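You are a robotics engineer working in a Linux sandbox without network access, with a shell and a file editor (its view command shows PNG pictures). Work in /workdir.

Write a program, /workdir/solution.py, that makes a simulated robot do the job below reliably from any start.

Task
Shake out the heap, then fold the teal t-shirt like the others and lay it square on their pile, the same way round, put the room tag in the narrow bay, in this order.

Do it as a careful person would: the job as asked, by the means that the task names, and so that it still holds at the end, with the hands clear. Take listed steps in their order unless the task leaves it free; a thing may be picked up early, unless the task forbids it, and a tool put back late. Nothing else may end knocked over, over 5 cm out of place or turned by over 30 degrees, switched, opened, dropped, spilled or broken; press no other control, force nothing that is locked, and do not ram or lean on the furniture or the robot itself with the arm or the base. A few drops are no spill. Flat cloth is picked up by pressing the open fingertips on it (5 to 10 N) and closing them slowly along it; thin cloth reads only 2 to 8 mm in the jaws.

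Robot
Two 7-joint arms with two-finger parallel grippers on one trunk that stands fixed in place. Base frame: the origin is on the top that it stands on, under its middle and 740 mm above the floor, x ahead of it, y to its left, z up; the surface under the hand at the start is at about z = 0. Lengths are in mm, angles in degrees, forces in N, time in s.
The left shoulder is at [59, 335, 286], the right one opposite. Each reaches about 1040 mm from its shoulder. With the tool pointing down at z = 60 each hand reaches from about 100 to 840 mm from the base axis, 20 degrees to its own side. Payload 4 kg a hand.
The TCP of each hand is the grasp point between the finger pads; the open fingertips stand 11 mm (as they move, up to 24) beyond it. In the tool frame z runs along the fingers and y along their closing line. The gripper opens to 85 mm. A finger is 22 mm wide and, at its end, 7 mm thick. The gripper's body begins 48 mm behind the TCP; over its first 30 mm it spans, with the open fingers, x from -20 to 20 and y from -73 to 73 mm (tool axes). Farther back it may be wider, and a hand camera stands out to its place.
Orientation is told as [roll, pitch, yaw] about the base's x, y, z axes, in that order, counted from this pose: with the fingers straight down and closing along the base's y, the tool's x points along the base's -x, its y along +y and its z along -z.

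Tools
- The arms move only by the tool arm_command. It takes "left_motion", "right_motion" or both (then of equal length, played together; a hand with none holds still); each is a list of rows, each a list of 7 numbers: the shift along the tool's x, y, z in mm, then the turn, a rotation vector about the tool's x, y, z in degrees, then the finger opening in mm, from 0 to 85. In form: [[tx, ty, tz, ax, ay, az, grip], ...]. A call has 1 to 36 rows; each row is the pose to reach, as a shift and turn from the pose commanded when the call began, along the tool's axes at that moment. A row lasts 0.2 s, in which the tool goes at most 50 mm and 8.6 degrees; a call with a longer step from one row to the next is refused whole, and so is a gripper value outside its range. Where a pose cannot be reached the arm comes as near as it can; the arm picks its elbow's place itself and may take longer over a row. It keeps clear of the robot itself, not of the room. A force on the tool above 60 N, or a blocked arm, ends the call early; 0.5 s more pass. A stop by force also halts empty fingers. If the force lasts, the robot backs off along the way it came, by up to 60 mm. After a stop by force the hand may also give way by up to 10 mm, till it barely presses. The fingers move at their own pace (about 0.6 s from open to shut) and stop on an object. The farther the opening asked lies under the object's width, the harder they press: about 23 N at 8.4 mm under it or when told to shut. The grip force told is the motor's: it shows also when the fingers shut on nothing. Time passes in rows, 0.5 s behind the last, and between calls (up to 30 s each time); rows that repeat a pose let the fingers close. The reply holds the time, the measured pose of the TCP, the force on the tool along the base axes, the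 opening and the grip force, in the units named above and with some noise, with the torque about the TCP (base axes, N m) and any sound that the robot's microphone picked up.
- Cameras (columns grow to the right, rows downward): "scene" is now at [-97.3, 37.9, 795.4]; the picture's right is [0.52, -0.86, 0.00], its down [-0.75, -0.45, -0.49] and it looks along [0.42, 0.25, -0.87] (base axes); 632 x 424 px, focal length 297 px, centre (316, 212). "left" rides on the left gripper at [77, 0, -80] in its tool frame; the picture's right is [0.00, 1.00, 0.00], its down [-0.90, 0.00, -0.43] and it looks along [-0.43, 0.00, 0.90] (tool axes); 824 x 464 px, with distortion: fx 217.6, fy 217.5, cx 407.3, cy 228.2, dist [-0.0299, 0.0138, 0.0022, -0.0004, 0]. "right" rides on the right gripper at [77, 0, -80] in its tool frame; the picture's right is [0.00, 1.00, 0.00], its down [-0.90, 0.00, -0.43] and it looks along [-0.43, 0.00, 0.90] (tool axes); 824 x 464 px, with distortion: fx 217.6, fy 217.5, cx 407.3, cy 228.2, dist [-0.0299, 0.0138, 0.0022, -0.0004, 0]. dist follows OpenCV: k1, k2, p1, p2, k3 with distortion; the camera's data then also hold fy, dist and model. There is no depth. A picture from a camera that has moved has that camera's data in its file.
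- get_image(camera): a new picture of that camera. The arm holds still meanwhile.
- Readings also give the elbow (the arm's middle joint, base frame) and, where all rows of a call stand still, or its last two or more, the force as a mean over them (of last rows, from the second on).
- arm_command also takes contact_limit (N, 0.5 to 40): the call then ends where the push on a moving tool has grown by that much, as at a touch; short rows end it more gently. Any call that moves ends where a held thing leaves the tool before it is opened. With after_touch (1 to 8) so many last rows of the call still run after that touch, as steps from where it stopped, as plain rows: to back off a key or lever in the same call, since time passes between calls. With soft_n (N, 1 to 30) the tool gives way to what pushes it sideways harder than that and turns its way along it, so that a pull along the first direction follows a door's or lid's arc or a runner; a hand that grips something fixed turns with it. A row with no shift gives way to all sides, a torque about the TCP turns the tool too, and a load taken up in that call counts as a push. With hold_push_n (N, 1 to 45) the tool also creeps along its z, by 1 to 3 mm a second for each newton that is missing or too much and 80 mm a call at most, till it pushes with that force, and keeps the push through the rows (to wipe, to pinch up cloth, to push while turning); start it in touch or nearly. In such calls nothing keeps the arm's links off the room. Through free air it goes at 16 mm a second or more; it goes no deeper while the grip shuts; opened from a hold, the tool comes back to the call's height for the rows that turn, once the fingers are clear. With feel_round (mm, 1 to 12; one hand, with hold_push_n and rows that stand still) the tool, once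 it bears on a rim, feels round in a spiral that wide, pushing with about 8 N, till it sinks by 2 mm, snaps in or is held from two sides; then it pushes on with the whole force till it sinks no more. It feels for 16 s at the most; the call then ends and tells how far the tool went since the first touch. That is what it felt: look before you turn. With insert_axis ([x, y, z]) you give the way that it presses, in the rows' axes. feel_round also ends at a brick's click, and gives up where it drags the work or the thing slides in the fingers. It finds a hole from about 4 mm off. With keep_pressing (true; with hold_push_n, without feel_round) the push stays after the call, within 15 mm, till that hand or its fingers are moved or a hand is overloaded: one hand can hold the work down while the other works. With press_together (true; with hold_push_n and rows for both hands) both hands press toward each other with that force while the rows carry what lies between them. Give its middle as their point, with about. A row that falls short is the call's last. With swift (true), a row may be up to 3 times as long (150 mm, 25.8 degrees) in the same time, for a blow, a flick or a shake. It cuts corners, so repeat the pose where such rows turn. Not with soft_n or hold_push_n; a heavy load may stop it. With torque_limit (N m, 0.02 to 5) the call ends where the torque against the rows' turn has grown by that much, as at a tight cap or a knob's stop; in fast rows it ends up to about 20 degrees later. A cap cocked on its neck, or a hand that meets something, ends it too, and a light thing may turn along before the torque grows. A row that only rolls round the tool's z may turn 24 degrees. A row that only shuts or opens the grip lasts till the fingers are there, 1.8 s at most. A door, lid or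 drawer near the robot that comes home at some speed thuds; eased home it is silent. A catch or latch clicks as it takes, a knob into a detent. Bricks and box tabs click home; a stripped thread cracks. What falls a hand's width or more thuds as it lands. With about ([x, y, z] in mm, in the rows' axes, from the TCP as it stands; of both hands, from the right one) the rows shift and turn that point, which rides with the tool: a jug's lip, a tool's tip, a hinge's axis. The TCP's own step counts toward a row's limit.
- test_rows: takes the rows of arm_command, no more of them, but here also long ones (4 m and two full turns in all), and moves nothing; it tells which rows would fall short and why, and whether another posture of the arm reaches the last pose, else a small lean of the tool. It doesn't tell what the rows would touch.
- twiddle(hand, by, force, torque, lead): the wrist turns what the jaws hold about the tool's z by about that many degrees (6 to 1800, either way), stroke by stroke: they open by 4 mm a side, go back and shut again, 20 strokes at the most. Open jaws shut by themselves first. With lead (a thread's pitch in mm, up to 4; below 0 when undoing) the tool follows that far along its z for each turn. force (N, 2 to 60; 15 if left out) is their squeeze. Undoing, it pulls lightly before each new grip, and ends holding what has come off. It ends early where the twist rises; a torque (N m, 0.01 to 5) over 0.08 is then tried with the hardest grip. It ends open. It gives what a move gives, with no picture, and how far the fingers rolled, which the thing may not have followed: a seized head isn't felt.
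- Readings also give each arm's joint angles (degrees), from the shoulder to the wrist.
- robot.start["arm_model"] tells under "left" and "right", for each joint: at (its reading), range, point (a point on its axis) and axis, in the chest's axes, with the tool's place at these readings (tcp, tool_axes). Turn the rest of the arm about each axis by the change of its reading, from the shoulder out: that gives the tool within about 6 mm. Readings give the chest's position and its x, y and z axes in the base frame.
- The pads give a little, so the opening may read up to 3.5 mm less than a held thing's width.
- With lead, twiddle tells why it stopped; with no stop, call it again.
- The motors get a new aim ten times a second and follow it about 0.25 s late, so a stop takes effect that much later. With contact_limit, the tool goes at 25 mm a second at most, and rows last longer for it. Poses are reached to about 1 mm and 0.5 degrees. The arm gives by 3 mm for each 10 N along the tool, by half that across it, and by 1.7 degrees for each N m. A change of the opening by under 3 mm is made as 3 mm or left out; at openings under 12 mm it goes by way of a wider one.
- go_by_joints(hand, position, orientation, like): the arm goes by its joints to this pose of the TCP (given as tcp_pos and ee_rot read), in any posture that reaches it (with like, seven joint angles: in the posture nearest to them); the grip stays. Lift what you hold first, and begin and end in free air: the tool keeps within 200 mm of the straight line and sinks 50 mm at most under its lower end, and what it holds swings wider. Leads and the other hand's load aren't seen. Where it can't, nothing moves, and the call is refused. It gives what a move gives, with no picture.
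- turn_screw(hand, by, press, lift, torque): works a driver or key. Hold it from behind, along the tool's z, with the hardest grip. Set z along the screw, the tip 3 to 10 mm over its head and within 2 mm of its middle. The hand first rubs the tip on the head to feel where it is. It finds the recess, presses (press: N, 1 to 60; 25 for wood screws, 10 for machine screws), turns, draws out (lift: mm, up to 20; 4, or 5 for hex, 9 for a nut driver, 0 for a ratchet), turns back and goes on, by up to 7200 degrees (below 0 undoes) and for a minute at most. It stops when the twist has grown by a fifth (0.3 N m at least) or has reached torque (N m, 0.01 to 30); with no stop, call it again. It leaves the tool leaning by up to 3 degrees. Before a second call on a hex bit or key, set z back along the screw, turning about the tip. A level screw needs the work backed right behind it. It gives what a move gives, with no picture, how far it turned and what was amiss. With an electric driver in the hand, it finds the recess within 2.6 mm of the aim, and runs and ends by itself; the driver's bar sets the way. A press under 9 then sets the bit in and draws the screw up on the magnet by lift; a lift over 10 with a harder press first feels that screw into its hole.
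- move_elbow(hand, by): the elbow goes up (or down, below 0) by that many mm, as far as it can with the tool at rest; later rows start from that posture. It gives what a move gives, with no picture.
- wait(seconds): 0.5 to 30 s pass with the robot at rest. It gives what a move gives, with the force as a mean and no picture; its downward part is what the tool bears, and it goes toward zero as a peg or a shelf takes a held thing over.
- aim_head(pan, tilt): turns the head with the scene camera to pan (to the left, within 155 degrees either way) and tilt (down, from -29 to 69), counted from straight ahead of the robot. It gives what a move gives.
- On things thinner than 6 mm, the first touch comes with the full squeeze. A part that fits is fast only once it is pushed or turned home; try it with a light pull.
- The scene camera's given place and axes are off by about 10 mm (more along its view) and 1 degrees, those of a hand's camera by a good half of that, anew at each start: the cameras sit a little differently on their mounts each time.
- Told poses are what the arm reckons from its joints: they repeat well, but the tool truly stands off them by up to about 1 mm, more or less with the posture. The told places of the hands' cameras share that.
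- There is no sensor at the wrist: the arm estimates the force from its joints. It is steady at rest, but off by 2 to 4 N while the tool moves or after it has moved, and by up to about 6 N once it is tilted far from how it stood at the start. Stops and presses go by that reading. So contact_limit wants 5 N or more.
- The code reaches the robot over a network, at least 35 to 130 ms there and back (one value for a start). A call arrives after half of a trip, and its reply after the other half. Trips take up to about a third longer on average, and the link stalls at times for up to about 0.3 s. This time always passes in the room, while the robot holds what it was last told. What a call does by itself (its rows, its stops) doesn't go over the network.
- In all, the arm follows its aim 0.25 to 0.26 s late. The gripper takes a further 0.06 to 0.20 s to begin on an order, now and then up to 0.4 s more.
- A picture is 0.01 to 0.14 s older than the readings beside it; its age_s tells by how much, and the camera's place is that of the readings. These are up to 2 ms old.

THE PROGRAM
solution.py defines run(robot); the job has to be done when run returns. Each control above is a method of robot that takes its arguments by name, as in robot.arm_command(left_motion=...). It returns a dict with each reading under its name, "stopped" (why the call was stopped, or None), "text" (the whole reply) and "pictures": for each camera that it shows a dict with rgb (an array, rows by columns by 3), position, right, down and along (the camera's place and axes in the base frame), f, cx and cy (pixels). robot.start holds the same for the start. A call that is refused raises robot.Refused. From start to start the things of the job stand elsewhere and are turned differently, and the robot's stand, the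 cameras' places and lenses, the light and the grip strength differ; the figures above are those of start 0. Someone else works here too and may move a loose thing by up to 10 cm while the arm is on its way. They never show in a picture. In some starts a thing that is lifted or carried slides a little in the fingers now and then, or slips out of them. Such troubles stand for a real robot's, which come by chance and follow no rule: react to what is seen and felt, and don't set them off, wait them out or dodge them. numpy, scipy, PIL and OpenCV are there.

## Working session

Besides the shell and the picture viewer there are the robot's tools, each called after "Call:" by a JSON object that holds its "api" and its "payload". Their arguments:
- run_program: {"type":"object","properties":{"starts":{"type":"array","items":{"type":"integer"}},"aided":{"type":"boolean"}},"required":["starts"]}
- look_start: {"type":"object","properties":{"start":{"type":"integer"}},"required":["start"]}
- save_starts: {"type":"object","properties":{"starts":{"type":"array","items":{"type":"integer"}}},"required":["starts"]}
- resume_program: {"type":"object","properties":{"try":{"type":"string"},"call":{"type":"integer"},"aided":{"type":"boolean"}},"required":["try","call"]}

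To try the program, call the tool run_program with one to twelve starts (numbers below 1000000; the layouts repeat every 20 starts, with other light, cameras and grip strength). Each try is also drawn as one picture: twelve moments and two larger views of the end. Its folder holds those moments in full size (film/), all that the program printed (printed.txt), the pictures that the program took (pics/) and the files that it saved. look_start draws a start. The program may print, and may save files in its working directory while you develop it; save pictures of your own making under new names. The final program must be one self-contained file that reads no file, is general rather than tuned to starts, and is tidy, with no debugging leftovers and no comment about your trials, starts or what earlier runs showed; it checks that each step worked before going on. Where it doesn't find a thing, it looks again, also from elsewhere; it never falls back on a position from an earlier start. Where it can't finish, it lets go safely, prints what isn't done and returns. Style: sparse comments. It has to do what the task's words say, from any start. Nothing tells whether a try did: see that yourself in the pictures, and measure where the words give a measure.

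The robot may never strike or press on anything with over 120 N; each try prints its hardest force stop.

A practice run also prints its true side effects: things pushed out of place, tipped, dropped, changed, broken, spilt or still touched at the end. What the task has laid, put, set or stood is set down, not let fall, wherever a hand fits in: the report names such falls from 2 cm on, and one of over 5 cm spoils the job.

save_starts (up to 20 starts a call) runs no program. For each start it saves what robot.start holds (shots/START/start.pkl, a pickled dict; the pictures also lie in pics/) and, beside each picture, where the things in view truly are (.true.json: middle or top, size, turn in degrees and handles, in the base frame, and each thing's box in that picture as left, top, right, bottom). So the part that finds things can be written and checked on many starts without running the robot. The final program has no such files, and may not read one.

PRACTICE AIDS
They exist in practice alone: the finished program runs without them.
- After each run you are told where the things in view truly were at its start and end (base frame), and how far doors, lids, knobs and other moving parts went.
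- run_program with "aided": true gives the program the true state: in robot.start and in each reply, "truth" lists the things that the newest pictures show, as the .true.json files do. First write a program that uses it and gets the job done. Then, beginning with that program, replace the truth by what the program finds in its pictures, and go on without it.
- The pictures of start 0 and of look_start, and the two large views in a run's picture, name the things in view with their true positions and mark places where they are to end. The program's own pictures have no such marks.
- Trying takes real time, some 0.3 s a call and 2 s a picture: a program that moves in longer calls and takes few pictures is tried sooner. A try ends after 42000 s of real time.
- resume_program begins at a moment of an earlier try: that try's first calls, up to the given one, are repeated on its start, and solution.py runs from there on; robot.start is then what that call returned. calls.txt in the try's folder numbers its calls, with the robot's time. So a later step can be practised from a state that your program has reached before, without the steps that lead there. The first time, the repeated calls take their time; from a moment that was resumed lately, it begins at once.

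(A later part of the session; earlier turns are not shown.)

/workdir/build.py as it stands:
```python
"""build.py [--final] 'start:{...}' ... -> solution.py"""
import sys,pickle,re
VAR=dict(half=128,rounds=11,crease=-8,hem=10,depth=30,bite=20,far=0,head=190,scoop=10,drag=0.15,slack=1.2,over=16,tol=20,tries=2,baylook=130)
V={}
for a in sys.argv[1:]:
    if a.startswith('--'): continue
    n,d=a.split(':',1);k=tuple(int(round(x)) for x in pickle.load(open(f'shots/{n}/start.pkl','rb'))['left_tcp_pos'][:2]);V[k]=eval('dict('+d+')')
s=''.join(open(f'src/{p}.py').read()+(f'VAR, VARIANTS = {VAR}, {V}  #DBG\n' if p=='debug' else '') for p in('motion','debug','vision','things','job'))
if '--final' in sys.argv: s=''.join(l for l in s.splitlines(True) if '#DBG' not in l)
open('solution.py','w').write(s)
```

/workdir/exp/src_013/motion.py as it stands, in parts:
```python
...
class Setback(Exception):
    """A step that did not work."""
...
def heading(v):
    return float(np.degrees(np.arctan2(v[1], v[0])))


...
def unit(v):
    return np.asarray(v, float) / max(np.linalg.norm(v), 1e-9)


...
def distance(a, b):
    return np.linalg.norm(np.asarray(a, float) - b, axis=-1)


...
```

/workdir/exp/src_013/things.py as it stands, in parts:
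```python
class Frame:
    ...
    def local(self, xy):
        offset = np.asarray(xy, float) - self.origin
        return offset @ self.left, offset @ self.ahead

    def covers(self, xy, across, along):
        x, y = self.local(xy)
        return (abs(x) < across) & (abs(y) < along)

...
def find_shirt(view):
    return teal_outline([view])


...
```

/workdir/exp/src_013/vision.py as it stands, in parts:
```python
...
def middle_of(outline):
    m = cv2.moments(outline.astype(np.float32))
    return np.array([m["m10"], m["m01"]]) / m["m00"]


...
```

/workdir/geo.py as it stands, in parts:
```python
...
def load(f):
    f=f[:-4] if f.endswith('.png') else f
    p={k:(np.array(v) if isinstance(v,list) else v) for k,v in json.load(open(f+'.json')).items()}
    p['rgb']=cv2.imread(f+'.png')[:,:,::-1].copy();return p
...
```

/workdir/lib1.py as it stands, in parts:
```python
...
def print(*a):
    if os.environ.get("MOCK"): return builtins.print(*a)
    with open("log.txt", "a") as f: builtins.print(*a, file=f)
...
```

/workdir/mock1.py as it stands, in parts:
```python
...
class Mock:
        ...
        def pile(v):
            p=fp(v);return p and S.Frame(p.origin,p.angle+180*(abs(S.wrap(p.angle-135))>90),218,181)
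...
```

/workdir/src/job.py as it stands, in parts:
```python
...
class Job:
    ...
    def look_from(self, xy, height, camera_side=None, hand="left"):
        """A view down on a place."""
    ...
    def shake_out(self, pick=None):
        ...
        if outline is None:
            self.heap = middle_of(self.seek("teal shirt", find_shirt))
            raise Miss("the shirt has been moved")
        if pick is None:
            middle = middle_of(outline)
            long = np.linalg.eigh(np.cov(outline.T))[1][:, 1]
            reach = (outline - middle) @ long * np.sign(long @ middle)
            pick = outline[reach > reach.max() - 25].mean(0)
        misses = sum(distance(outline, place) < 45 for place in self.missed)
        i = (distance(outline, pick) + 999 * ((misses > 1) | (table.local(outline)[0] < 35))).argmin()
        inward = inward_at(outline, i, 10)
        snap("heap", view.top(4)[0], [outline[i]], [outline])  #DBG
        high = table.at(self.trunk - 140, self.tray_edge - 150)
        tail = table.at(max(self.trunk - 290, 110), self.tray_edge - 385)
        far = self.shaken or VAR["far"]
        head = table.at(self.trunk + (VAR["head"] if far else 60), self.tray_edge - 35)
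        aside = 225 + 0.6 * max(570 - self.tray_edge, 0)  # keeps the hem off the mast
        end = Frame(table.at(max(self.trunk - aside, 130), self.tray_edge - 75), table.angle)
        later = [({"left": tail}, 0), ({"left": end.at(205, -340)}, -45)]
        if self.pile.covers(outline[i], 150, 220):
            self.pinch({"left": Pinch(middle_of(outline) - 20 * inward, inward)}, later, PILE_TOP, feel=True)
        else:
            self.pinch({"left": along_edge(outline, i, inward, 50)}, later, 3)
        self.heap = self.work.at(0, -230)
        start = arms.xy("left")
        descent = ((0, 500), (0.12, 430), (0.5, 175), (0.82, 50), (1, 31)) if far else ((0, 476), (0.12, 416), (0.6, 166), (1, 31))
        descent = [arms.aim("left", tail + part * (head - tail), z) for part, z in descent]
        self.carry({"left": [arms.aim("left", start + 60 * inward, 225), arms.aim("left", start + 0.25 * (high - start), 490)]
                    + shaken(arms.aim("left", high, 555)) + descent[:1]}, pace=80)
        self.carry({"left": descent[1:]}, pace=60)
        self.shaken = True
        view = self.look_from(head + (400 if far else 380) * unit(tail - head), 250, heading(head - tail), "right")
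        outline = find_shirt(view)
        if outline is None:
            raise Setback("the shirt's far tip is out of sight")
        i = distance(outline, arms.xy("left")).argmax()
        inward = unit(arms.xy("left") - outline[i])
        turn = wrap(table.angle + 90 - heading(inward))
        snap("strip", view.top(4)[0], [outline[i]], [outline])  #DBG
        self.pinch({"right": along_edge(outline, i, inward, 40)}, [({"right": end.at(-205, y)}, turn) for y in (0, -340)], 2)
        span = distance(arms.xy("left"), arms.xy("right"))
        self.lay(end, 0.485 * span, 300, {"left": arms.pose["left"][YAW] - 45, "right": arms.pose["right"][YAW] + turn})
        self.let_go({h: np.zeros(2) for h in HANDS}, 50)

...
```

```bash
cd /workdir && cat src/vision.py src/things.py
```

```text
CELL, MAP_ORIGIN, MAP_SIZE = 1.5, np.array([-150.0, -600.0]), (800, 1050)
MAP_XY = MAP_ORIGIN + CELL * np.stack(np.meshgrid(*map(np.arange, MAP_SIZE), indexing="ij"), -1)


def to_cells(xy):
    """Base x, y as OpenCV's column, row of the map."""
    return ((np.asarray(xy, float) - MAP_ORIGIN) / CELL)[..., ::-1]


def to_base(cells):
    return MAP_ORIGIN + CELL * np.asarray(cells, float)[..., ::-1]


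def disc(radius):
    size = 2 * int(round(radius / CELL)) + 1
    return cv2.getStructuringElement(cv2.MORPH_ELLIPSE, (size, size))


class View:
    """A picture with its camera's place, corrected by a shift and a turn on the mount."""

    def __init__(self, camera, picture, mount=np.zeros(6)):
        self.camera, self.picture = camera, picture
        told = np.array([picture["right"], picture["down"], picture["along"]], float).T
        self.position = np.asarray(picture["position"], float) + told @ mount[:3]
        self.axes = told @ Rotation.from_rotvec(mount[3:], degrees=True).as_matrix()
        self.focal = np.array([picture["f"], picture.get("fy", picture["f"])])
        self.centre = np.array([picture["cx"], picture["cy"]])

    def rays(self, xy, z=0.0):
        local = (xy - self.position[:2]) @ self.axes[:2] + (z - self.position[2]) * self.axes[2]
        return local / np.maximum(local[..., 2:], 1.0)

    def meet(self, rays, z=0.0):
        d = rays @ self.axes.T
        return self.position[:2] + d[..., :2] * (z - self.position[2]) / d[..., 2:]

    def sample(self, xy, z=0.0):
        """The colours at these places of a level plane, and where they can be seen."""
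        rays = self.rays(xy, z).astype(np.float32)
        x, y = np.clip(rays[..., 0], -3, 3), np.clip(rays[..., 1], -3, 3)
        k1, k2, p1, p2, k3 = map(float, self.picture.get("dist", np.zeros(5)))
        r2 = x * x + y * y
        gain = 1 + r2 * (k1 + r2 * (k2 + r2 * k3))
        u = np.float32(self.centre[0] + self.focal[0] * (x * gain + 2 * p1 * x * y + p2 * (r2 + 2 * x * x)))
        v = np.float32(self.centre[1] + self.focal[1] * (y * gain + p1 * (r2 + 2 * y * y) + 2 * p2 * x * y))
        rgb = np.ascontiguousarray(self.picture["rgb"], np.uint8)
        seen = (u > 1) & (u < rgb.shape[1] - 2) & (v > 1) & (v < rgb.shape[0] - 2)
        if self.camera != "scene":
            seen &= y < 0.1 + np.clip(abs(x) - 0.55, 0, 0.1)  # the fingers hide the rest
        return cv2.remap(rgb, u, v, cv2.INTER_CUBIC), seen

    def top(self, z=0.0):
        return self.sample(MAP_XY, z)


def chroma(rgb):
    f = cv2.GaussianBlur(rgb.astype(np.float32), (0, 0), 1.0) + 4
    return np.log(f[..., 0] / f[..., 1]), np.log(f[..., 1] / f[..., 2]), f[..., 1]


def wood_mask(rgb, seen):
    red, yellow, light = chroma(rgb)
    warm = seen & (red > 0.05) & (red < 0.55) & (yellow > 0.1) & (yellow < 0.8) & (light > 60)
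    if not warm.any():
        return warm.astype(np.uint8)
    wood = seen & (abs(red - np.median(red[warm])) < 0.12) & (abs(yellow - np.median(yellow[warm])) < 0.2)
    return cv2.morphologyEx(wood.astype(np.uint8), cv2.MORPH_CLOSE, disc(5))


def teal_mask(rgb):
    f = cv2.GaussianBlur(rgb.astype(np.float32), (0, 0), 0.7)
    r, g, b = f[..., 0], f[..., 1], f[..., 2]
    teal = ((g + b) / 2 - r) / (r + g + b + 20)
    core = (teal > 0.1) & (b > 0.72 * g) & (g > 0.68 * b)
    core = cv2.morphologyEx(core.astype(np.uint8), cv2.MORPH_OPEN, disc(1.5))
    return (cv2.dilate(core, disc(4.5)) > 0) & (teal > 0.02)


def evenly(polygon, step):
    points = np.vstack([polygon, polygon[:1]])
    run = np.r_[0, np.cumsum(np.linalg.norm(np.diff(points, axis=0), axis=1))]
    at = np.linspace(0, run[-1], int(run[-1] / step), endpoint=False)
    return np.stack([np.interp(at, run, points[:, k]) for k in (0, 1)], 1)


def outline_of(mask, least=0.0):
    """The largest patch's outline, anticlockwise, a point every 3 mm."""
    contours = cv2.findContours(mask.astype(np.uint8), cv2.RETR_EXTERNAL, cv2.CHAIN_APPROX_NONE)[0]
    if not contours or max(map(cv2.contourArea, contours)) * CELL ** 2 <= least:
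        return None
    points = to_base(max(contours, key=cv2.contourArea)[:, 0])
    if cv2.contourArea(points.astype(np.float32), True) < 0:
        points = points[::-1]
    return evenly(sum(np.roll(points, k, 0) for k in range(-1, 2)) / 3, 3)


def area_of(outline):
    return cv2.contourArea(outline.astype(np.float32))


def middle_of(outline):
    m = cv2.moments(outline.astype(np.float32))
    return np.array([m["m10"], m["m01"]]) / m["m00"]


def inward_at(outline, i, reach=7):
    return left_of(unit(outline[(i + reach) % len(outline)] - outline[i - reach]))


def sharpest_tip(outline):
    bulge = [distance(outline, (np.roll(outline, k, 0) + np.roll(outline, -k, 0)) / 2) for k in (15, 30)]
    return outline[(sum(bulge) + 0.5 * distance(outline, middle_of(outline))).argmax()]


def grain_of(view):
    rgb, seen = view.top()
    seen &= np.linalg.norm(MAP_XY - view.position[:2], axis=-1) < 1.3 * view.position[2]
    light = np.log(chroma(rgb)[2])
    return light - cv2.GaussianBlur(light, (0, 0), 6), cv2.erode(wood_mask(rgb, seen), np.ones((45, 45)))


def match_grain(a, b, half=20, search=16):
    """Pairs of places at which two maps show the same marks in the wood."""
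    rim = half + search
    both = np.pad((a[1] & b[1])[rim + 1:-rim - 1, rim + 1:-rim - 1], rim + 1)
    marks = cv2.goodFeaturesToTrack(a[0], 50, 0.02, 22, mask=both, blockSize=15)
    pairs = []
    for c, r in [] if marks is None else marks.reshape(-1, 2).astype(int):
        score = cv2.matchTemplate(b[0][r - rim:r + rim + 1, c - rim:c + rim + 1],
                                  a[0][r - half:r + half + 1, c - half:c + half + 1], cv2.TM_CCOEFF_NORMED)
        i, j = np.unravel_index(score.argmax(), score.shape)
        best = score[i, j]
        if best < 0.6 or not (0 < i < 2 * search and 0 < j < 2 * search):
            continue
        fine = [(hi - lo) / (4 * best - 2 * hi - 2 * lo + 1e-9)
                for lo, hi in ((score[i - 1, j], score[i + 1, j]), (score[i, j - 1], score[i, j + 1]))]
        score[max(i - 4, 0):i + 5, max(j - 4, 0):j + 5] = -1
        if best - score.max() > 0.06:
            pairs.append([MAP_XY[r, c], MAP_XY[r, c] + CELL * (np.array([i, j]) + fine - search)])
    return np.array(pairs).reshape(-1, 2, 2)


class Eyes:
    CAMERAS = ("left", "right", "scene")

    def __init__(self, robot):
        self.robot = robot
        self.mount = {c: np.zeros(6) for c in self.CAMERAS}

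    def view(self, camera, picture=None):
        if picture is None:
            reply = self.robot.get_image(camera=camera)
            picture = reply["pictures"][camera]
            for t in reply.get("truth", []):  #DBG
                if "teal" in t["name"]: self.truth = t; log("TRUTH", camera, np.array(t["own_corners"] + [t["neck"]]).astype(int).tolist(), t["lies_open"], t["top_z"], t["corners"])  #DBG
        return View(camera, picture, self.mount[camera])

    def calibrate(self, views):
        """Find how the cameras sit on their mounts, so that all views agree on the table's grain."""
        spread = np.array([8, 8, 8, 0.8, 0.8, 0.8])
        for loss in ("soft_l1", "cauchy"):
            grains = [grain_of(v) for v in views]
            ties = []
            for i, j in itertools.combinations(range(len(views)), 2):
                pairs = match_grain(grains[i], grains[j])
                if len(pairs):
                    ties.append((i, j, views[i].rays(pairs[:, 0]), views[j].rays(pairs[:, 1])))

            def misfit(x):
                mount = dict(zip(self.CAMERAS, x.reshape(3, 6)))
                moved = [View(v.camera, v.picture, mount[v.camera]) for v in views]
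                gaps = [(moved[i].meet(a) - moved[j].meet(b)).ravel() for i, j, a, b in ties]
                return np.concatenate(gaps + [(x.reshape(3, 6) / spread).ravel()])

            fit = least_squares(misfit, np.ravel([self.mount[c] for c in self.CAMERAS]), loss=loss)
            self.mount = dict(zip(self.CAMERAS, fit.x.reshape(3, 6)))
            views = [self.view(v.camera, v.picture) for v in views]
        log("CALIB", len(fit.fun) // 2, np.median(abs(fit.fun)).round(2), fit.x.reshape(3, 6).round(2).tolist())  #DBG
        return views


def teal_outline(views, z=4.0):
    """The outline of what some view shows as teal and none as bare."""
    teal, bare = np.zeros(MAP_SIZE, bool), np.zeros(MAP_SIZE, bool)
    for view in views:
        rgb, seen = view.top(z)
        mask = teal_mask(rgb)
        red, yellow, _ = chroma(rgb)
        teal |= mask
        bare |= seen & ~mask & (red > 0.02) & (yellow > 0.1)
    return outline_of(cv2.morphologyEx((teal & ~bare).astype(np.uint8), cv2.MORPH_OPEN, disc(3)), 3000)


class Frame:
    """A place on the table with a heading: y runs along the heading and x to its left."""

    def __init__(self, origin, angle, length=0.0, width=0.0):
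        self.origin, self.angle = np.asarray(origin, float), angle
        self.length, self.width = length, width
        self.ahead = direction(angle)
        self.left = left_of(self.ahead)

    def at(self, x, y):
        return self.origin + np.multiply.outer(x, self.left) + np.multiply.outer(y, self.ahead)

    def local(self, xy):
        offset = np.asarray(xy, float) - self.origin
        return offset @ self.left, offset @ self.ahead

    def covers(self, xy, across, along):
        x, y = self.local(xy)
        return (abs(x) < across) & (abs(y) < along)

    def corners(self):
        return self.at(np.array([1, -1, -1, 1]) * self.width / 2, np.array([1, 1, -1, -1]) * self.length / 2)


def read_map(values, xy):
    cells = to_cells(xy).astype(np.float32).reshape(-1, xy.shape[-2], 2)
    return cv2.remap(values.astype(np.float32), cells[..., 0], cells[..., 1], cv2.INTER_LINEAR).reshape(xy.shape[:-1])


def fit_pattern(values, x, y, weight, guess, shift, turn):
    """The frame near the guess in which the weighted points gather the most from a map, and that mean."""
    for step, angles in ((3.0, np.arange(-turn, turn + 0.1, 1.0)), (0.75, np.arange(-1, 1.1, 0.25))):
        dx, dy = (g.ravel() for g in np.meshgrid(*(np.arange(-s, s + 0.1, step) for s in shift)))
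        found = []
        for angle in guess.angle + angles:
            frame = Frame(guess.origin, angle)
            score = read_map(values, frame.at(x + dx[:, None], y + dy[:, None])) @ weight / abs(weight).sum()
            found.append((score.max(), angle, frame.at(dx[score.argmax()], dy[score.argmax()])))
        best, angle, origin = max(found, key=lambda f: f[0])
        guess, shift = Frame(origin, angle, guess.length, guess.width), np.minimum(shift, 3)
    return guess, best


def box_of(points):
    """The tightest box round some points, headed along its longer side."""
    centre, size, angle = cv2.minAreaRect(points.astype(np.float32))
    return Frame(centre, angle + 90 * (size[1] > size[0]), max(size), min(size))


def find_table(view):
    """A frame along the table's right edge, level with the trunk."""
    rgb, seen = view.top()
    redness = np.clip(chroma(rgb)[0], 0.1, 0.8) * seen
    wood = wood_mask(rgb, seen) > 0
    values = np.where(seen, redness - np.median(redness[wood]) if wood.any() else 0, 0)
    x, y = (g.ravel() for g in np.meshgrid([-22, -13, -4, 4, 13, 22], np.arange(-240, 241, 12.0)))
    weight = np.where(x < 0, 1.0, -1.0)
    guess = Frame(Frame((0, 0), 45).at(-450, 280), 45)
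    edge, score = fit_pattern(np.maximum(values, 0), x, y, weight, guess, (210, 0), 12)
    log("TABLE", edge.origin.round(), edge.angle, round(score, 3))  #DBG
    return Frame(edge.at(0, edge.local((0, 0))[1]), edge.angle) if score > 0.05 else None


def find_pile(view):
    """The top shirt of the pile, headed towards its collar."""
    rgb, seen = view.top(PILE_TOP - 8)
    red, yellow, light = chroma(rgb)
    wood = wood_mask(rgb, seen) > 0
    if not wood.any():
        return None
    red, yellow = red - np.median(red[wood]), yellow - np.median(yellow[wood])
    mask = seen & (yellow > 0.3) & (red < 0.02) & (red > -0.4) & (light > 0.6 * np.median(light[wood]))
    outline = outline_of(cv2.morphologyEx(mask.astype(np.uint8), cv2.MORPH_OPEN, disc(3)), 25000)
    if outline is None or read_map(cv2.erode(seen.astype(np.uint8), disc(4.5)), outline).min() < 1:
        return None
    box = box_of(outline)
    x, y = box.local(outline)
    flanks = abs(y) < 0.3 * box.length
    slope = np.mean([np.polyfit(y[flanks & (side * x > 0)], x[flanks & (side * x > 0)], 1)[0] for side in (1, -1)])
    box = Frame(box.origin, box.angle + np.degrees(slope))
    x, y = box.local(outline)
    pile = Frame(box.at((x.min() + x.max()) / 2, (y.min() + y.max()) / 2), box.angle, np.ptp(y), np.ptp(x))
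    light = np.log(light)
    seams = np.clip(cv2.GaussianBlur(light, (0, 0), 3) - light, 0, 0.06)
    x, y = np.meshgrid(np.arange(-45, 46, 2.0), np.arange(52, 100, 2.0))
    ends = [read_map(seams, pile.at(x, end * y)).mean() for end in (1, -1)]
    log("ENDS", np.round(ends, 4))  #DBG
    if ends[1] > ends[0]:
        pile = Frame(pile.origin, pile.angle + 180, pile.length, pile.width)
    return pile if 200 < pile.length < 260 and 165 < pile.width < 215 else None


def find_bay(view, likely, *others):
    """The narrow bay by its bright rims, headed across it towards the pile."""
    rgb, seen = view.top(RIM_TOP)
    light = np.log(chroma(rgb)[2])
    ridge = np.clip(light - cv2.GaussianBlur(light, (0, 0), 3), -0.12, 0.12) * cv2.erode(seen.astype(np.uint8), disc(12))
    ridge[cv2.dilate(teal_mask(rgb).astype(np.uint8), disc(7)) > 0] = 0
    long, short = np.arange(-105, 106, 5.0), np.arange(-30, 100, 4.0)
    points = [(a, b) for a in long for b in (-32, 31)] + [(a, b) for a in (-110.5, 110.5) for b in short]
    x, y = np.array(points).T
    searches = [(likely, 24, 6, 0.053), *((guess, 24, 6, 0.075) for guess in others), (likely, 110, 20, 0.08)]
    for guess, shift, turn, least in searches:
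        bay, score = fit_pattern(ridge, x, y, np.ones(len(x)), guess, (shift, shift), turn)
        log("BAY", bay.origin.round(), round(bay.angle, 1), round(score, 3))  #DBG
        if score > least:
            return bay
    return None


def find_tag(view, near=(300, 0), within=900, z=TAG_HEIGHT):
    """The cream patch near a place that is most like the tag in size and shape."""
    rgb, seen = view.top(z)
    seen &= distance(MAP_XY, view.position[:2]) < 1.5 * view.position[2]
    red, yellow, light = chroma(rgb)
    wood = wood_mask(rgb, seen) > 0
    if not wood.any():
        return None
    red, blue = red - np.median(red[wood]), np.log(light) - yellow
    pale = (blue - np.median(blue[wood]) - 2 * red) * (seen & (red > -0.4))
    pale = cv2.morphologyEx(cv2.morphologyEx(pale, cv2.MORPH_CLOSE, disc(3)), cv2.MORPH_OPEN, disc(4.5))
    found = []
    for level in np.arange(-0.25, 1.4, 0.07):
        for contour in cv2.findContours((pale > level).astype(np.uint8), cv2.RETR_LIST, cv2.CHAIN_APPROX_NONE)[0]:
            area = cv2.contourArea(contour) * CELL ** 2
            if 1400 < area < 3800:
                box = box_of(to_base(contour[:, 0]))
                misfit = abs(box.length - 74) + abs(box.width - 31) + 80 * (1 - area / box.length / box.width)
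                inner, outer = (Frame(box.origin, box.angle, 74 + grow, 31 + grow).corners() for grow in (-18, 24))
                redder = read_map(red, outer) - read_map(red, inner).mean()
                stands_out = (redder > 0.07).sum() + 0.5 * (redder < -0.4).sum() >= 3  # from wood, or beside the shirt
                if misfit < 26 and stands_out and distance(box.origin, near) < within:
                    found.append((misfit + 0.03 * distance(box.origin, near), box))
    steady = [(misfit, box) for misfit, box in found if sum(distance(box.origin, b.origin) < 5 for _, b in found) > 2]
    return min(steady, key=lambda f: f[0])[1] if steady else None


def find_shirt(view):
    return teal_outline([view])


def fit_shirt(outline):
    """The frame, from the neckline, in which most of an open shirt's edge lies on the outline, and how much does."""
    shape = evenly(np.vstack([HALF_SHIRT, HALF_SHIRT[-2:0:-1] * (-1, 1)]), 6)
    middle = outline.mean(0)
    model, edge = shape @ [1j, 1], (outline[::2] - middle) @ [1, 1j]
    twist = np.subtract.outer(*(np.angle(np.roll(p, -2) - np.roll(p, 2), True) for p in (edge, model)))
    found = []
    for angle in range(0, 360, 2):
        i, j = np.nonzero(abs(wrap(twist - angle)) < 15)
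        votes = edge[i] - model[j] * np.exp(1j * np.radians(angle))
        count = cv2.GaussianBlur(np.histogram2d(votes.real, votes.imag, 200, [(-400, 400)] * 2)[0], (0, 0), 1.5)
        found.append((count.max(), Frame(middle + 4 * np.array(divmod(count.argmax(), 200)) - 398, angle)))
    shirt = max(found, key=lambda f: f[0])[1]
    matched = 6 * (gaps_to(outline, shirt.at(*shape.T)) < 9).sum()
    log("FIT", shirt.origin.round(), shirt.angle, matched)  #DBG
    return shirt, matched


def gaps_to(outline, points):
    return distance(points[:, None], outline).min(1)


def hem_gap(outline, shirt):
    return gaps_to(outline, shirt.at(np.linspace(-132, 132, 5), np.full(5, -420))).max()


def collar_gap(outline, shirt):
    return gaps_to(outline, shirt.at(np.array([-52, 0, 52]), np.array([13, 0, 13]))).max()


def shoulder_gap(outline, shirt):
    return gaps_to(outline, shirt.at(np.array([-140, -105, 105, 140]), np.array([-33, -16, -16, -33]))).max()


def find_neck(outline, shirt):
    """The frame of the neckline, if it lies free on the outline."""
    near = np.flatnonzero(distance(outline, shirt.origin) < 50)
    if not len(near):
        return None
    steps = np.arange(-24, 25)
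    sideways, up = (np.interp(abs(3 * steps), NECKLINE[0], row) for row in NECKLINE[1:])
    shape = up + 1j * np.sign(steps) * sideways
    pieces = (outline @ [1, 1j])[(near[:, None] + steps) % len(outline)]
    centred, model = pieces - pieces.mean(1, keepdims=True), shape - shape.mean()
    turn = np.exp(1j * np.angle(centred @ model.conj()))
    misfit = np.sqrt((abs(centred - turn[:, None] * model) ** 2).mean(1))
    i = misfit.argmin()
    origin = pieces[i].mean() - turn[i] * shape.mean()
    neck, close = Frame((origin.real, origin.imag), np.angle(turn[i], True)), collar_gap(outline, shirt) < 22
    log("COLLAR", round(misfit[i], 2), round(wrap(neck.angle - shirt.angle)), "gap", round(collar_gap(outline, shirt)), "hem", round(hem_gap(outline, shirt)), "shoulder", round(shoulder_gap(outline, neck)), round(shoulder_gap(outline, shirt)))  #DBG
    if misfit[i] < (3.2 if close else 2.6) and abs(wrap(neck.angle - shirt.angle)) < 35:
        return neck
    return shirt if close else None


def front_seam(view, neck):
    """How clearly the deep seam of the collar's front shows below a neckline; None if it is hidden."""
    rgb = view.sample(neck.at(*np.meshgrid(np.arange(-90, 91, 1.5), np.arange(15, -100, -1.5))), 3.0)[0]
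    if teal_mask(rgb)[15:60, 25:-25].mean() < 0.99:
        return None
    light = np.log(chroma(rgb)[2])
    valley = cv2.GaussianBlur(light, (0, 0), 3) - light
    valley = np.clip(valley / (1.48 * np.median(abs(valley[20:, 15:-15])) + 1e-6), -2.5, 2.5)
    shift, wide, deep = (g.reshape(-1, 1) for g in np.mgrid[-8:9:2, 52:65:3, 42:61:2])
    t = np.linspace(-0.85, 0.85, 35)
    x, y = wide * t + shift * (1 - 0.6 * t * t), deep * (1 - abs(t) ** 2.3)
    return cv2.remap(valley, np.float32((x + 90) / 1.5), np.float32((y + 15) / 1.5), cv2.INTER_LINEAR).mean(1).max()


def measure_open(outline, neck, angle):
    """The frame of a shirt that lies wide open with its collar roughly that way; y is 0 at the collar's tips."""
    shirt = Frame(neck.origin, angle)
    for _ in range(2):
        x, y = shirt.local(outline)
        sides = [x[(y < -215) & (y > -320) & (side * x > 0)] for side in (1, -1)]
        if min(map(len, sides)) < 20:
            return None
        sides = [np.median(s) for s in sides]
        shirt = Frame(neck.origin, heading(neck.origin - shirt.at(np.mean(sides), -268)))
    x, y = shirt.local(outline)
    hem = y[(abs(x) < 65) & (y < -200)]
    log("OPEN", "sides", np.round(sides), "angle", round(shirt.angle, 1), round(neck.angle), "y", y.min().round(), y.max().round(), "hem", hem.max(initial=-999).round(), "x", x.min().round(), x.max().round(), "area", round(area_of(outline)))  #DBG
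    if not (290 < np.ptp(sides) < 350 and len(hem) and hem.max() < -375 and abs(wrap(shirt.angle - angle)) < 18):
        return None
    return Frame(shirt.at(0, y.max()), shirt.angle, y.max() - np.median(hem), np.ptp(sides))


def measure_folded(outline, frame):
    """The box in which a folded shirt lies, from the lines of its two sides; headed nearly like the frame."""
    x, y = frame.local(outline)
    flanks = abs(y - (y.min() + y.max()) / 2) < 0.36 * np.ptp(y)
    lines = np.array([np.polyfit(y[part], x[part], 1) for part in (flanks & (x > x.mean()), flanks & (x < x.mean()))])
    slope, offset = lines.mean(0)
    frame = Frame(frame.at(offset, 0), frame.angle + np.degrees(np.arctan(slope)))
    x, y = frame.local(outline)
    return Frame(frame.at(0, (y.min() + y.max()) / 2), frame.angle, np.ptp(y), 2 * np.median(abs(x[flanks])))
```

```bash
cd /workdir && sed -n 332,362p src/job.py; ls runs | tail -5; cat mk.sh
```

```text
    def spread(self):
        """Get the shirt to lie open on its front, with its collar away from the robot."""
        self.hem_lays = 0
        for step in range(VAR["rounds"]):
            with contextlib.suppress(Miss):
                if not self.shaken:
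                    self.shake_out()
                outline, views = self.survey(self.work.at(0, -215), "open")
                self.heap = middle_of(outline)
                if len(self.missed) > 2:
                    self.shake_out(sharpest_tip(outline))
                    continue
                shirt, matched = fit_shirt(outline)
                neck = find_neck(outline, shirt) if matched > 580 else None
                back_up = neck is not None and self.back_is_up(neck, views)
                flat = measure_open(outline, neck, self.work.angle) if back_up else None
                if flat is not None and distance(flat.origin, self.work.origin) < 60:
                    whole = self.hem_lays and hem_gap(outline, shirt) < 25 and shoulder_gap(outline, shirt) < 14
                    if whole or self.hem_lays > 2 or step > 7:
                        return flat, outline
                self.open_further(outline, shirt, matched, neck, back_up)
        raise Setback("the shirt does not come to lie open")

    # Folding

    def fold_side(self, shirt, outline, side):
        """Fold a side with its sleeve onto the back, so that the pile's width is left."""
        crease, way = self.pile.width / 2 + VAR["crease"], side * shirt.left
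        for attempt in range(4):
            x, y = shirt.local(outline)
012_start5
012_start6
012_start7
012_start8
012_start9
# usage: mk.sh FLAT starts...
F=$1; shift
for n in "$@"; do echo $n; done | xargs -P2 -I{} sh -c "FLAT=$F timeout 560 python mock1.py {} 2>&1 | sed -e 's/ F \[0, 0, 0\]//g' > /tmp/m{}.txt"
for n in "$@"; do echo "--- $n"; grep -A1 -E '!!|SETBACK|Traceback|Error|^==|PLACE|FINAL|TAG IN|PACKAGE|File' /tmp/m$n.txt | grep -v '^--' | cut -c1-200; done
```

```bash
cd /workdir && python - <<'EOF'
p='src/job.py';s=open(p).read()
s=s.replace("""        misses = sum(distance(outline, place) < 45 for place in self.missed)
        i = (distance(outline, pick) + 999 * ((misses > 1) | (table.local(outline)[0] < 35))).argmin()
""","""        misses = sum(distance(outline, place) < 45 for place in self.missed)
        awkward = (misses > 1) | (table.local(outline)[0] < 35) | self.pile.covers(outline, 130, 140)
        i = (distance(outline, pick) + 999 * awkward).argmin()
""")
s=s.replace("if self.pile.covers(outline[i], 150, 220):","if self.pile.covers(middle_of(outline), 95, 115):")
s=s.replace("""        view = self.look_from(head + (400 if far else 380) * unit(tail - head), 250, heading(head - tail), "right")
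        outline = find_shirt(view)
        if outline is None:
            raise Setback("the shirt's far tip is out of sight")
""","""        for behind in (400 if far else 380, 240):
            view = self.look_from(head + behind * unit(tail - head), 250, heading(head - tail), "right")
            outline = find_shirt(view)
            if outline is not None:
                break
        else:
            raise Setback("the shirt's far tip is out of sight")
""")
open(p,'w').write(s)
EOF
python - <<'EOF'
import json,glob,numpy as np
# how near do heaps lie to the pile?
for n in range(20):
    fs=glob.glob(f'/workdir/shots/{n}/pics/*scene*.true.json')
    t=json.load(open(fs[0]))
    if isinstance(t,dict): t=t.get('things',t)
    if n==0: print(json.dumps(t)[:2500])
    break
EOF
```

```text
[{"name": "teal t-shirt", "centre": [423.0, 682.0, 32.0], "corners": [[534.0, 620.0, 9.0], [528.0, 710.0, 2.0], [305.0, 714.0, 3.0], [312.0, 658.0, 4.0]], "top_z": 111.0, "own_corners": [[364.0, 628.0, 1.0], [415.0, 680.0, 1.0], [523.0, 636.0, 1.0], [331.0, 707.0, 1.0]], "lies_open": 0.2, "neck": [502.0, 717.0, 5.0], "box": [248, 112, 278, 155]}, {"name": "room tag", "centre": [129.0, -157.0, 9.0], "size": [75.0, 32.0, 17.0], "yaw": 73.0, "tilt": 0, "foot_top_z": [0.0, 17.0], "box": [420, 324, 453, 357]}, {"name": "narrow bay", "top": [671.0, 315.0, 6.0], "size": [212.0, 54.0], "yaw": 40.0}, {"name": "folded yellow t-shirt", "centre": [574.0, 433.0, 37.0], "size": [189.0, 229.0, 21.0], "yaw": 41.0, "tilt": 0, "foot_top_z": [27.0, 48.0], "box": [294, 108, 360, 151]}, {"name": "folded red t-shirt", "centre": [570.0, 440.0, 16.0], "size": [189.0, 229.0, 21.0], "yaw": 40.0, "tilt": 0, "foot_top_z": [4.0, 28.0], "box": [294, 126, 359, 155]}, {"name": "washing tray", "centre": [589.0, 411.0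, 9.0], "size": [226.0, 320.0, 18.0], "yaw": 40.0, "tilt": 0, "foot_top_z": [0.0, 18.0], "box": [286, 106, 385, 165]}, {"name": "red tape gun", "centre": [267.0, 827.0, 29.0], "size": [307.0, 125.0, 58.0], "yaw": 45.0, "tilt": 0, "foot_top_z": [0.0, 58.0], "handles": [[213.0, 748.0, 29.0]], "box": [163, 103, 204, 177]}]
```

```bash
cd /workdir && sed -i 's/self.pile.covers(outline, 130, 140)/self.pile.covers(outline, 118, 130)/' src/job.py && python build.py '10:far=1' '11:far=1' '15:far=1' '16:far=1' '12:spoil="flip",rounds=8,tries=1,far=1' '7:spoil="flip",rounds=8,tries=1' '19:spoil="strip",rounds=8,far=1' '1:spoil="strip",rounds=8' && sh mk.sh 1 0 13 && rm -rf exp/src_013 && cp -r src exp/src_013
```

```text
--- 0
PLACE trunk 335 tray 590 top 548.0
MOVE 2 {'swift': True} t=15.9 miss 0 r [330, -560, 290, -90, -6, 5] w 85.0 q[-10,15,40,92,-8,85,141] 
PACKAGE [227.  68.] 47.3 232 168 x -92.0 89.0 full 0.95
MOVE 7 {'swift': True} t=211.0 miss 0 r [330, -560, 290, -90, -6, 5] w 50.0 q[-9,15,42,92,-9,85,142] 
PACKAGE [581. 431.] 304.9 234 213 x -121.0 113.0 full 0.91
FINAL beyond (left right collar fold) [15. 30. -9. 16.] box [-5. -7.] -6.1
MOVE 10 {'swift': True} t=240.4 miss 0 l [702, 386, 146, -145, -8, 11] w 44.0 q[3,63,11,29,2,96,-32] r [582, 299, 149, -145, 7, 23] w 44.0 q[50,66,23,26,-34,71,-4] 
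PACKAGE [585. 429.] 312.9 229 213 x -111.0 111.0 full 0.91
FINAL beyond (left right collar fold) [12. 25. -8. 15.] box [ -7. -11.] 2.0
MOVE 10 {'swift': True} t=262.0 miss 0 l [707, 406, 148, -137, -8, 14] w 44.0 q[3,64,14,26,2,98,-39] r [603, 301, 152, -137, 4, 29] w 44.0 q[46,67,20,26,-40,69,10] 
  !! {'STRETCH': 28}
MOVE 13  t=269.2 miss 0 l [535, 589, 284, -139, -11, 14] w 2.4 q[-11,37,15,58,8,91,-17] r [427, 487, 284, -139, 10, 41] w 2.4 q[68,60,26,26,-38,57,-12] 
  !! {'STRETCH': 28}
MOVE 13  t=273.0 miss 0 l [686, 415, 60, -139, -11, 14] w 2.4 q[3,66,13,39,3,86,-38] r [578, 313, 60, -139, 3, 27] w 2.4 q[49,70,20,33,-41,60,11] 
PACKAGE [584. 425.] 314.6 238 213 x -108.0 111.0 full 0.88
FINAL beyond (left right collar fold) [ 15.  23. -10.  25.] box [ -4. -13.] 3.7
SETBACK the shirt does not lie square on the pile
MOVE 3  t=282.2 miss 0 l [548, 428, 280, -169, 0, 0] w 50.0 q[-10,26,3,73,-1,81,1] r [330, -560, 290, -90, -6, 5] w 50.0 q[-12,14,37,92,-8,85,140] 
  !! {'HANDS': (0, [350.0, 435.0, 55.0], [256.0, 315.0, 113.0])}
MOVE 3 {'swift': True} t=309.5 miss 0 r [256, 315, 89, -128, 0, 0] w 40.0 q[77,61,13,42,-12,78,-16] 
  !! {'HANDS': (-11, [350.0, 435.0, 55.0], [256.0, 315.0, 28.0])}
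MOVE 3  t=310.9 miss 0 r [256, 315, 4, -128, 0, 0] w 40.0 q[77,66,13,47,-12,68,-16] 
  !! {'HANDS': (-19, [350.0, 435.0, 55.0], [272.0, 303.0, 23.0])}
MOVE 8 {'hold_push_n': 7} t=313.3 miss 5 r [272, 302, -1, -128, 0, 0] w 2.4 q[76,65,12,50,-12,66,-14] 
SETBACK the shirt does not come to lie open
MOVE 3  t=723.4 miss 0 l [359, 370, 67, -255, 0, 0] w 60.0 q[-44,31,-49,129,40,37,40] r [660, 69, 67, -45, 2, 1] w 60.0 q[29,72,-23,24,22,84,96] 
TAG IN BAY (array([25.,  0.]), 0)
MOVE 9 {'swift': True} t=751.6 miss 0 l [480, 330, 290, -90, 0, 0] w 85.0 q[11,16,15,87,-4,78,-86] 
== start 0 t 752 awake 432
--- 13
PLACE trunk 485 tray 465 top 423.0
MOVE 11 {'swift': True} t=9.5 miss 0 r [330, -560, 290, -90, -6, 5] w 85.0 q[-11,15,38,92,-8,85,140] 
SETBACK the shirt does not come to lie open
MOVE 3  t=494.4 miss 0 l [338, 213, 67, -172, 0, 0] w 60.0 q[-1,25,-31,130,25,31,-57] r [621, -69, 67, -45, 0, 0] w 60.0 q[32,53,16,64,-14,65,119] 
  !! {'STRETCH': 29}
MOVE 8 {'hold_push_n': 7} t=811.8 miss 5 r [356, 52, -1, -67, 0, 0] w 2.4 q[61,45,14,99,-16,38,75] 
  !! {'STRETCH': 25}
MOVE 21 {'swift': True} t=816.8 miss 0 l [88, -25, 306, -314, -3, 8] w 2.4 q[54,17,-40,87,7,88,40] r [382, -319, 306, -45, -14, 0] w 2.4 q[21,13,25,90,-4,92,139] 
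SETBACK the shirt does not come to lie open
MOVE 3  t=946.8 miss 0 l [340, 212, 67, -179, 0, 0] w 60.0 q[-5,26,-36,129,29,32,-55] r [619, -68, 67, -45, 0, 0] w 60.0 q[33,53,19,64,-17,65,120] 
TAG IN BAY (array([25., -1.]), 0)
MOVE 9 {'swift': True} t=985.2 miss 0 l [480, 330, 290, -90, 0, 0] w 85.0 q[12,16,16,87,-4,78,-85] 
== start 13 t 985 awake 635
```

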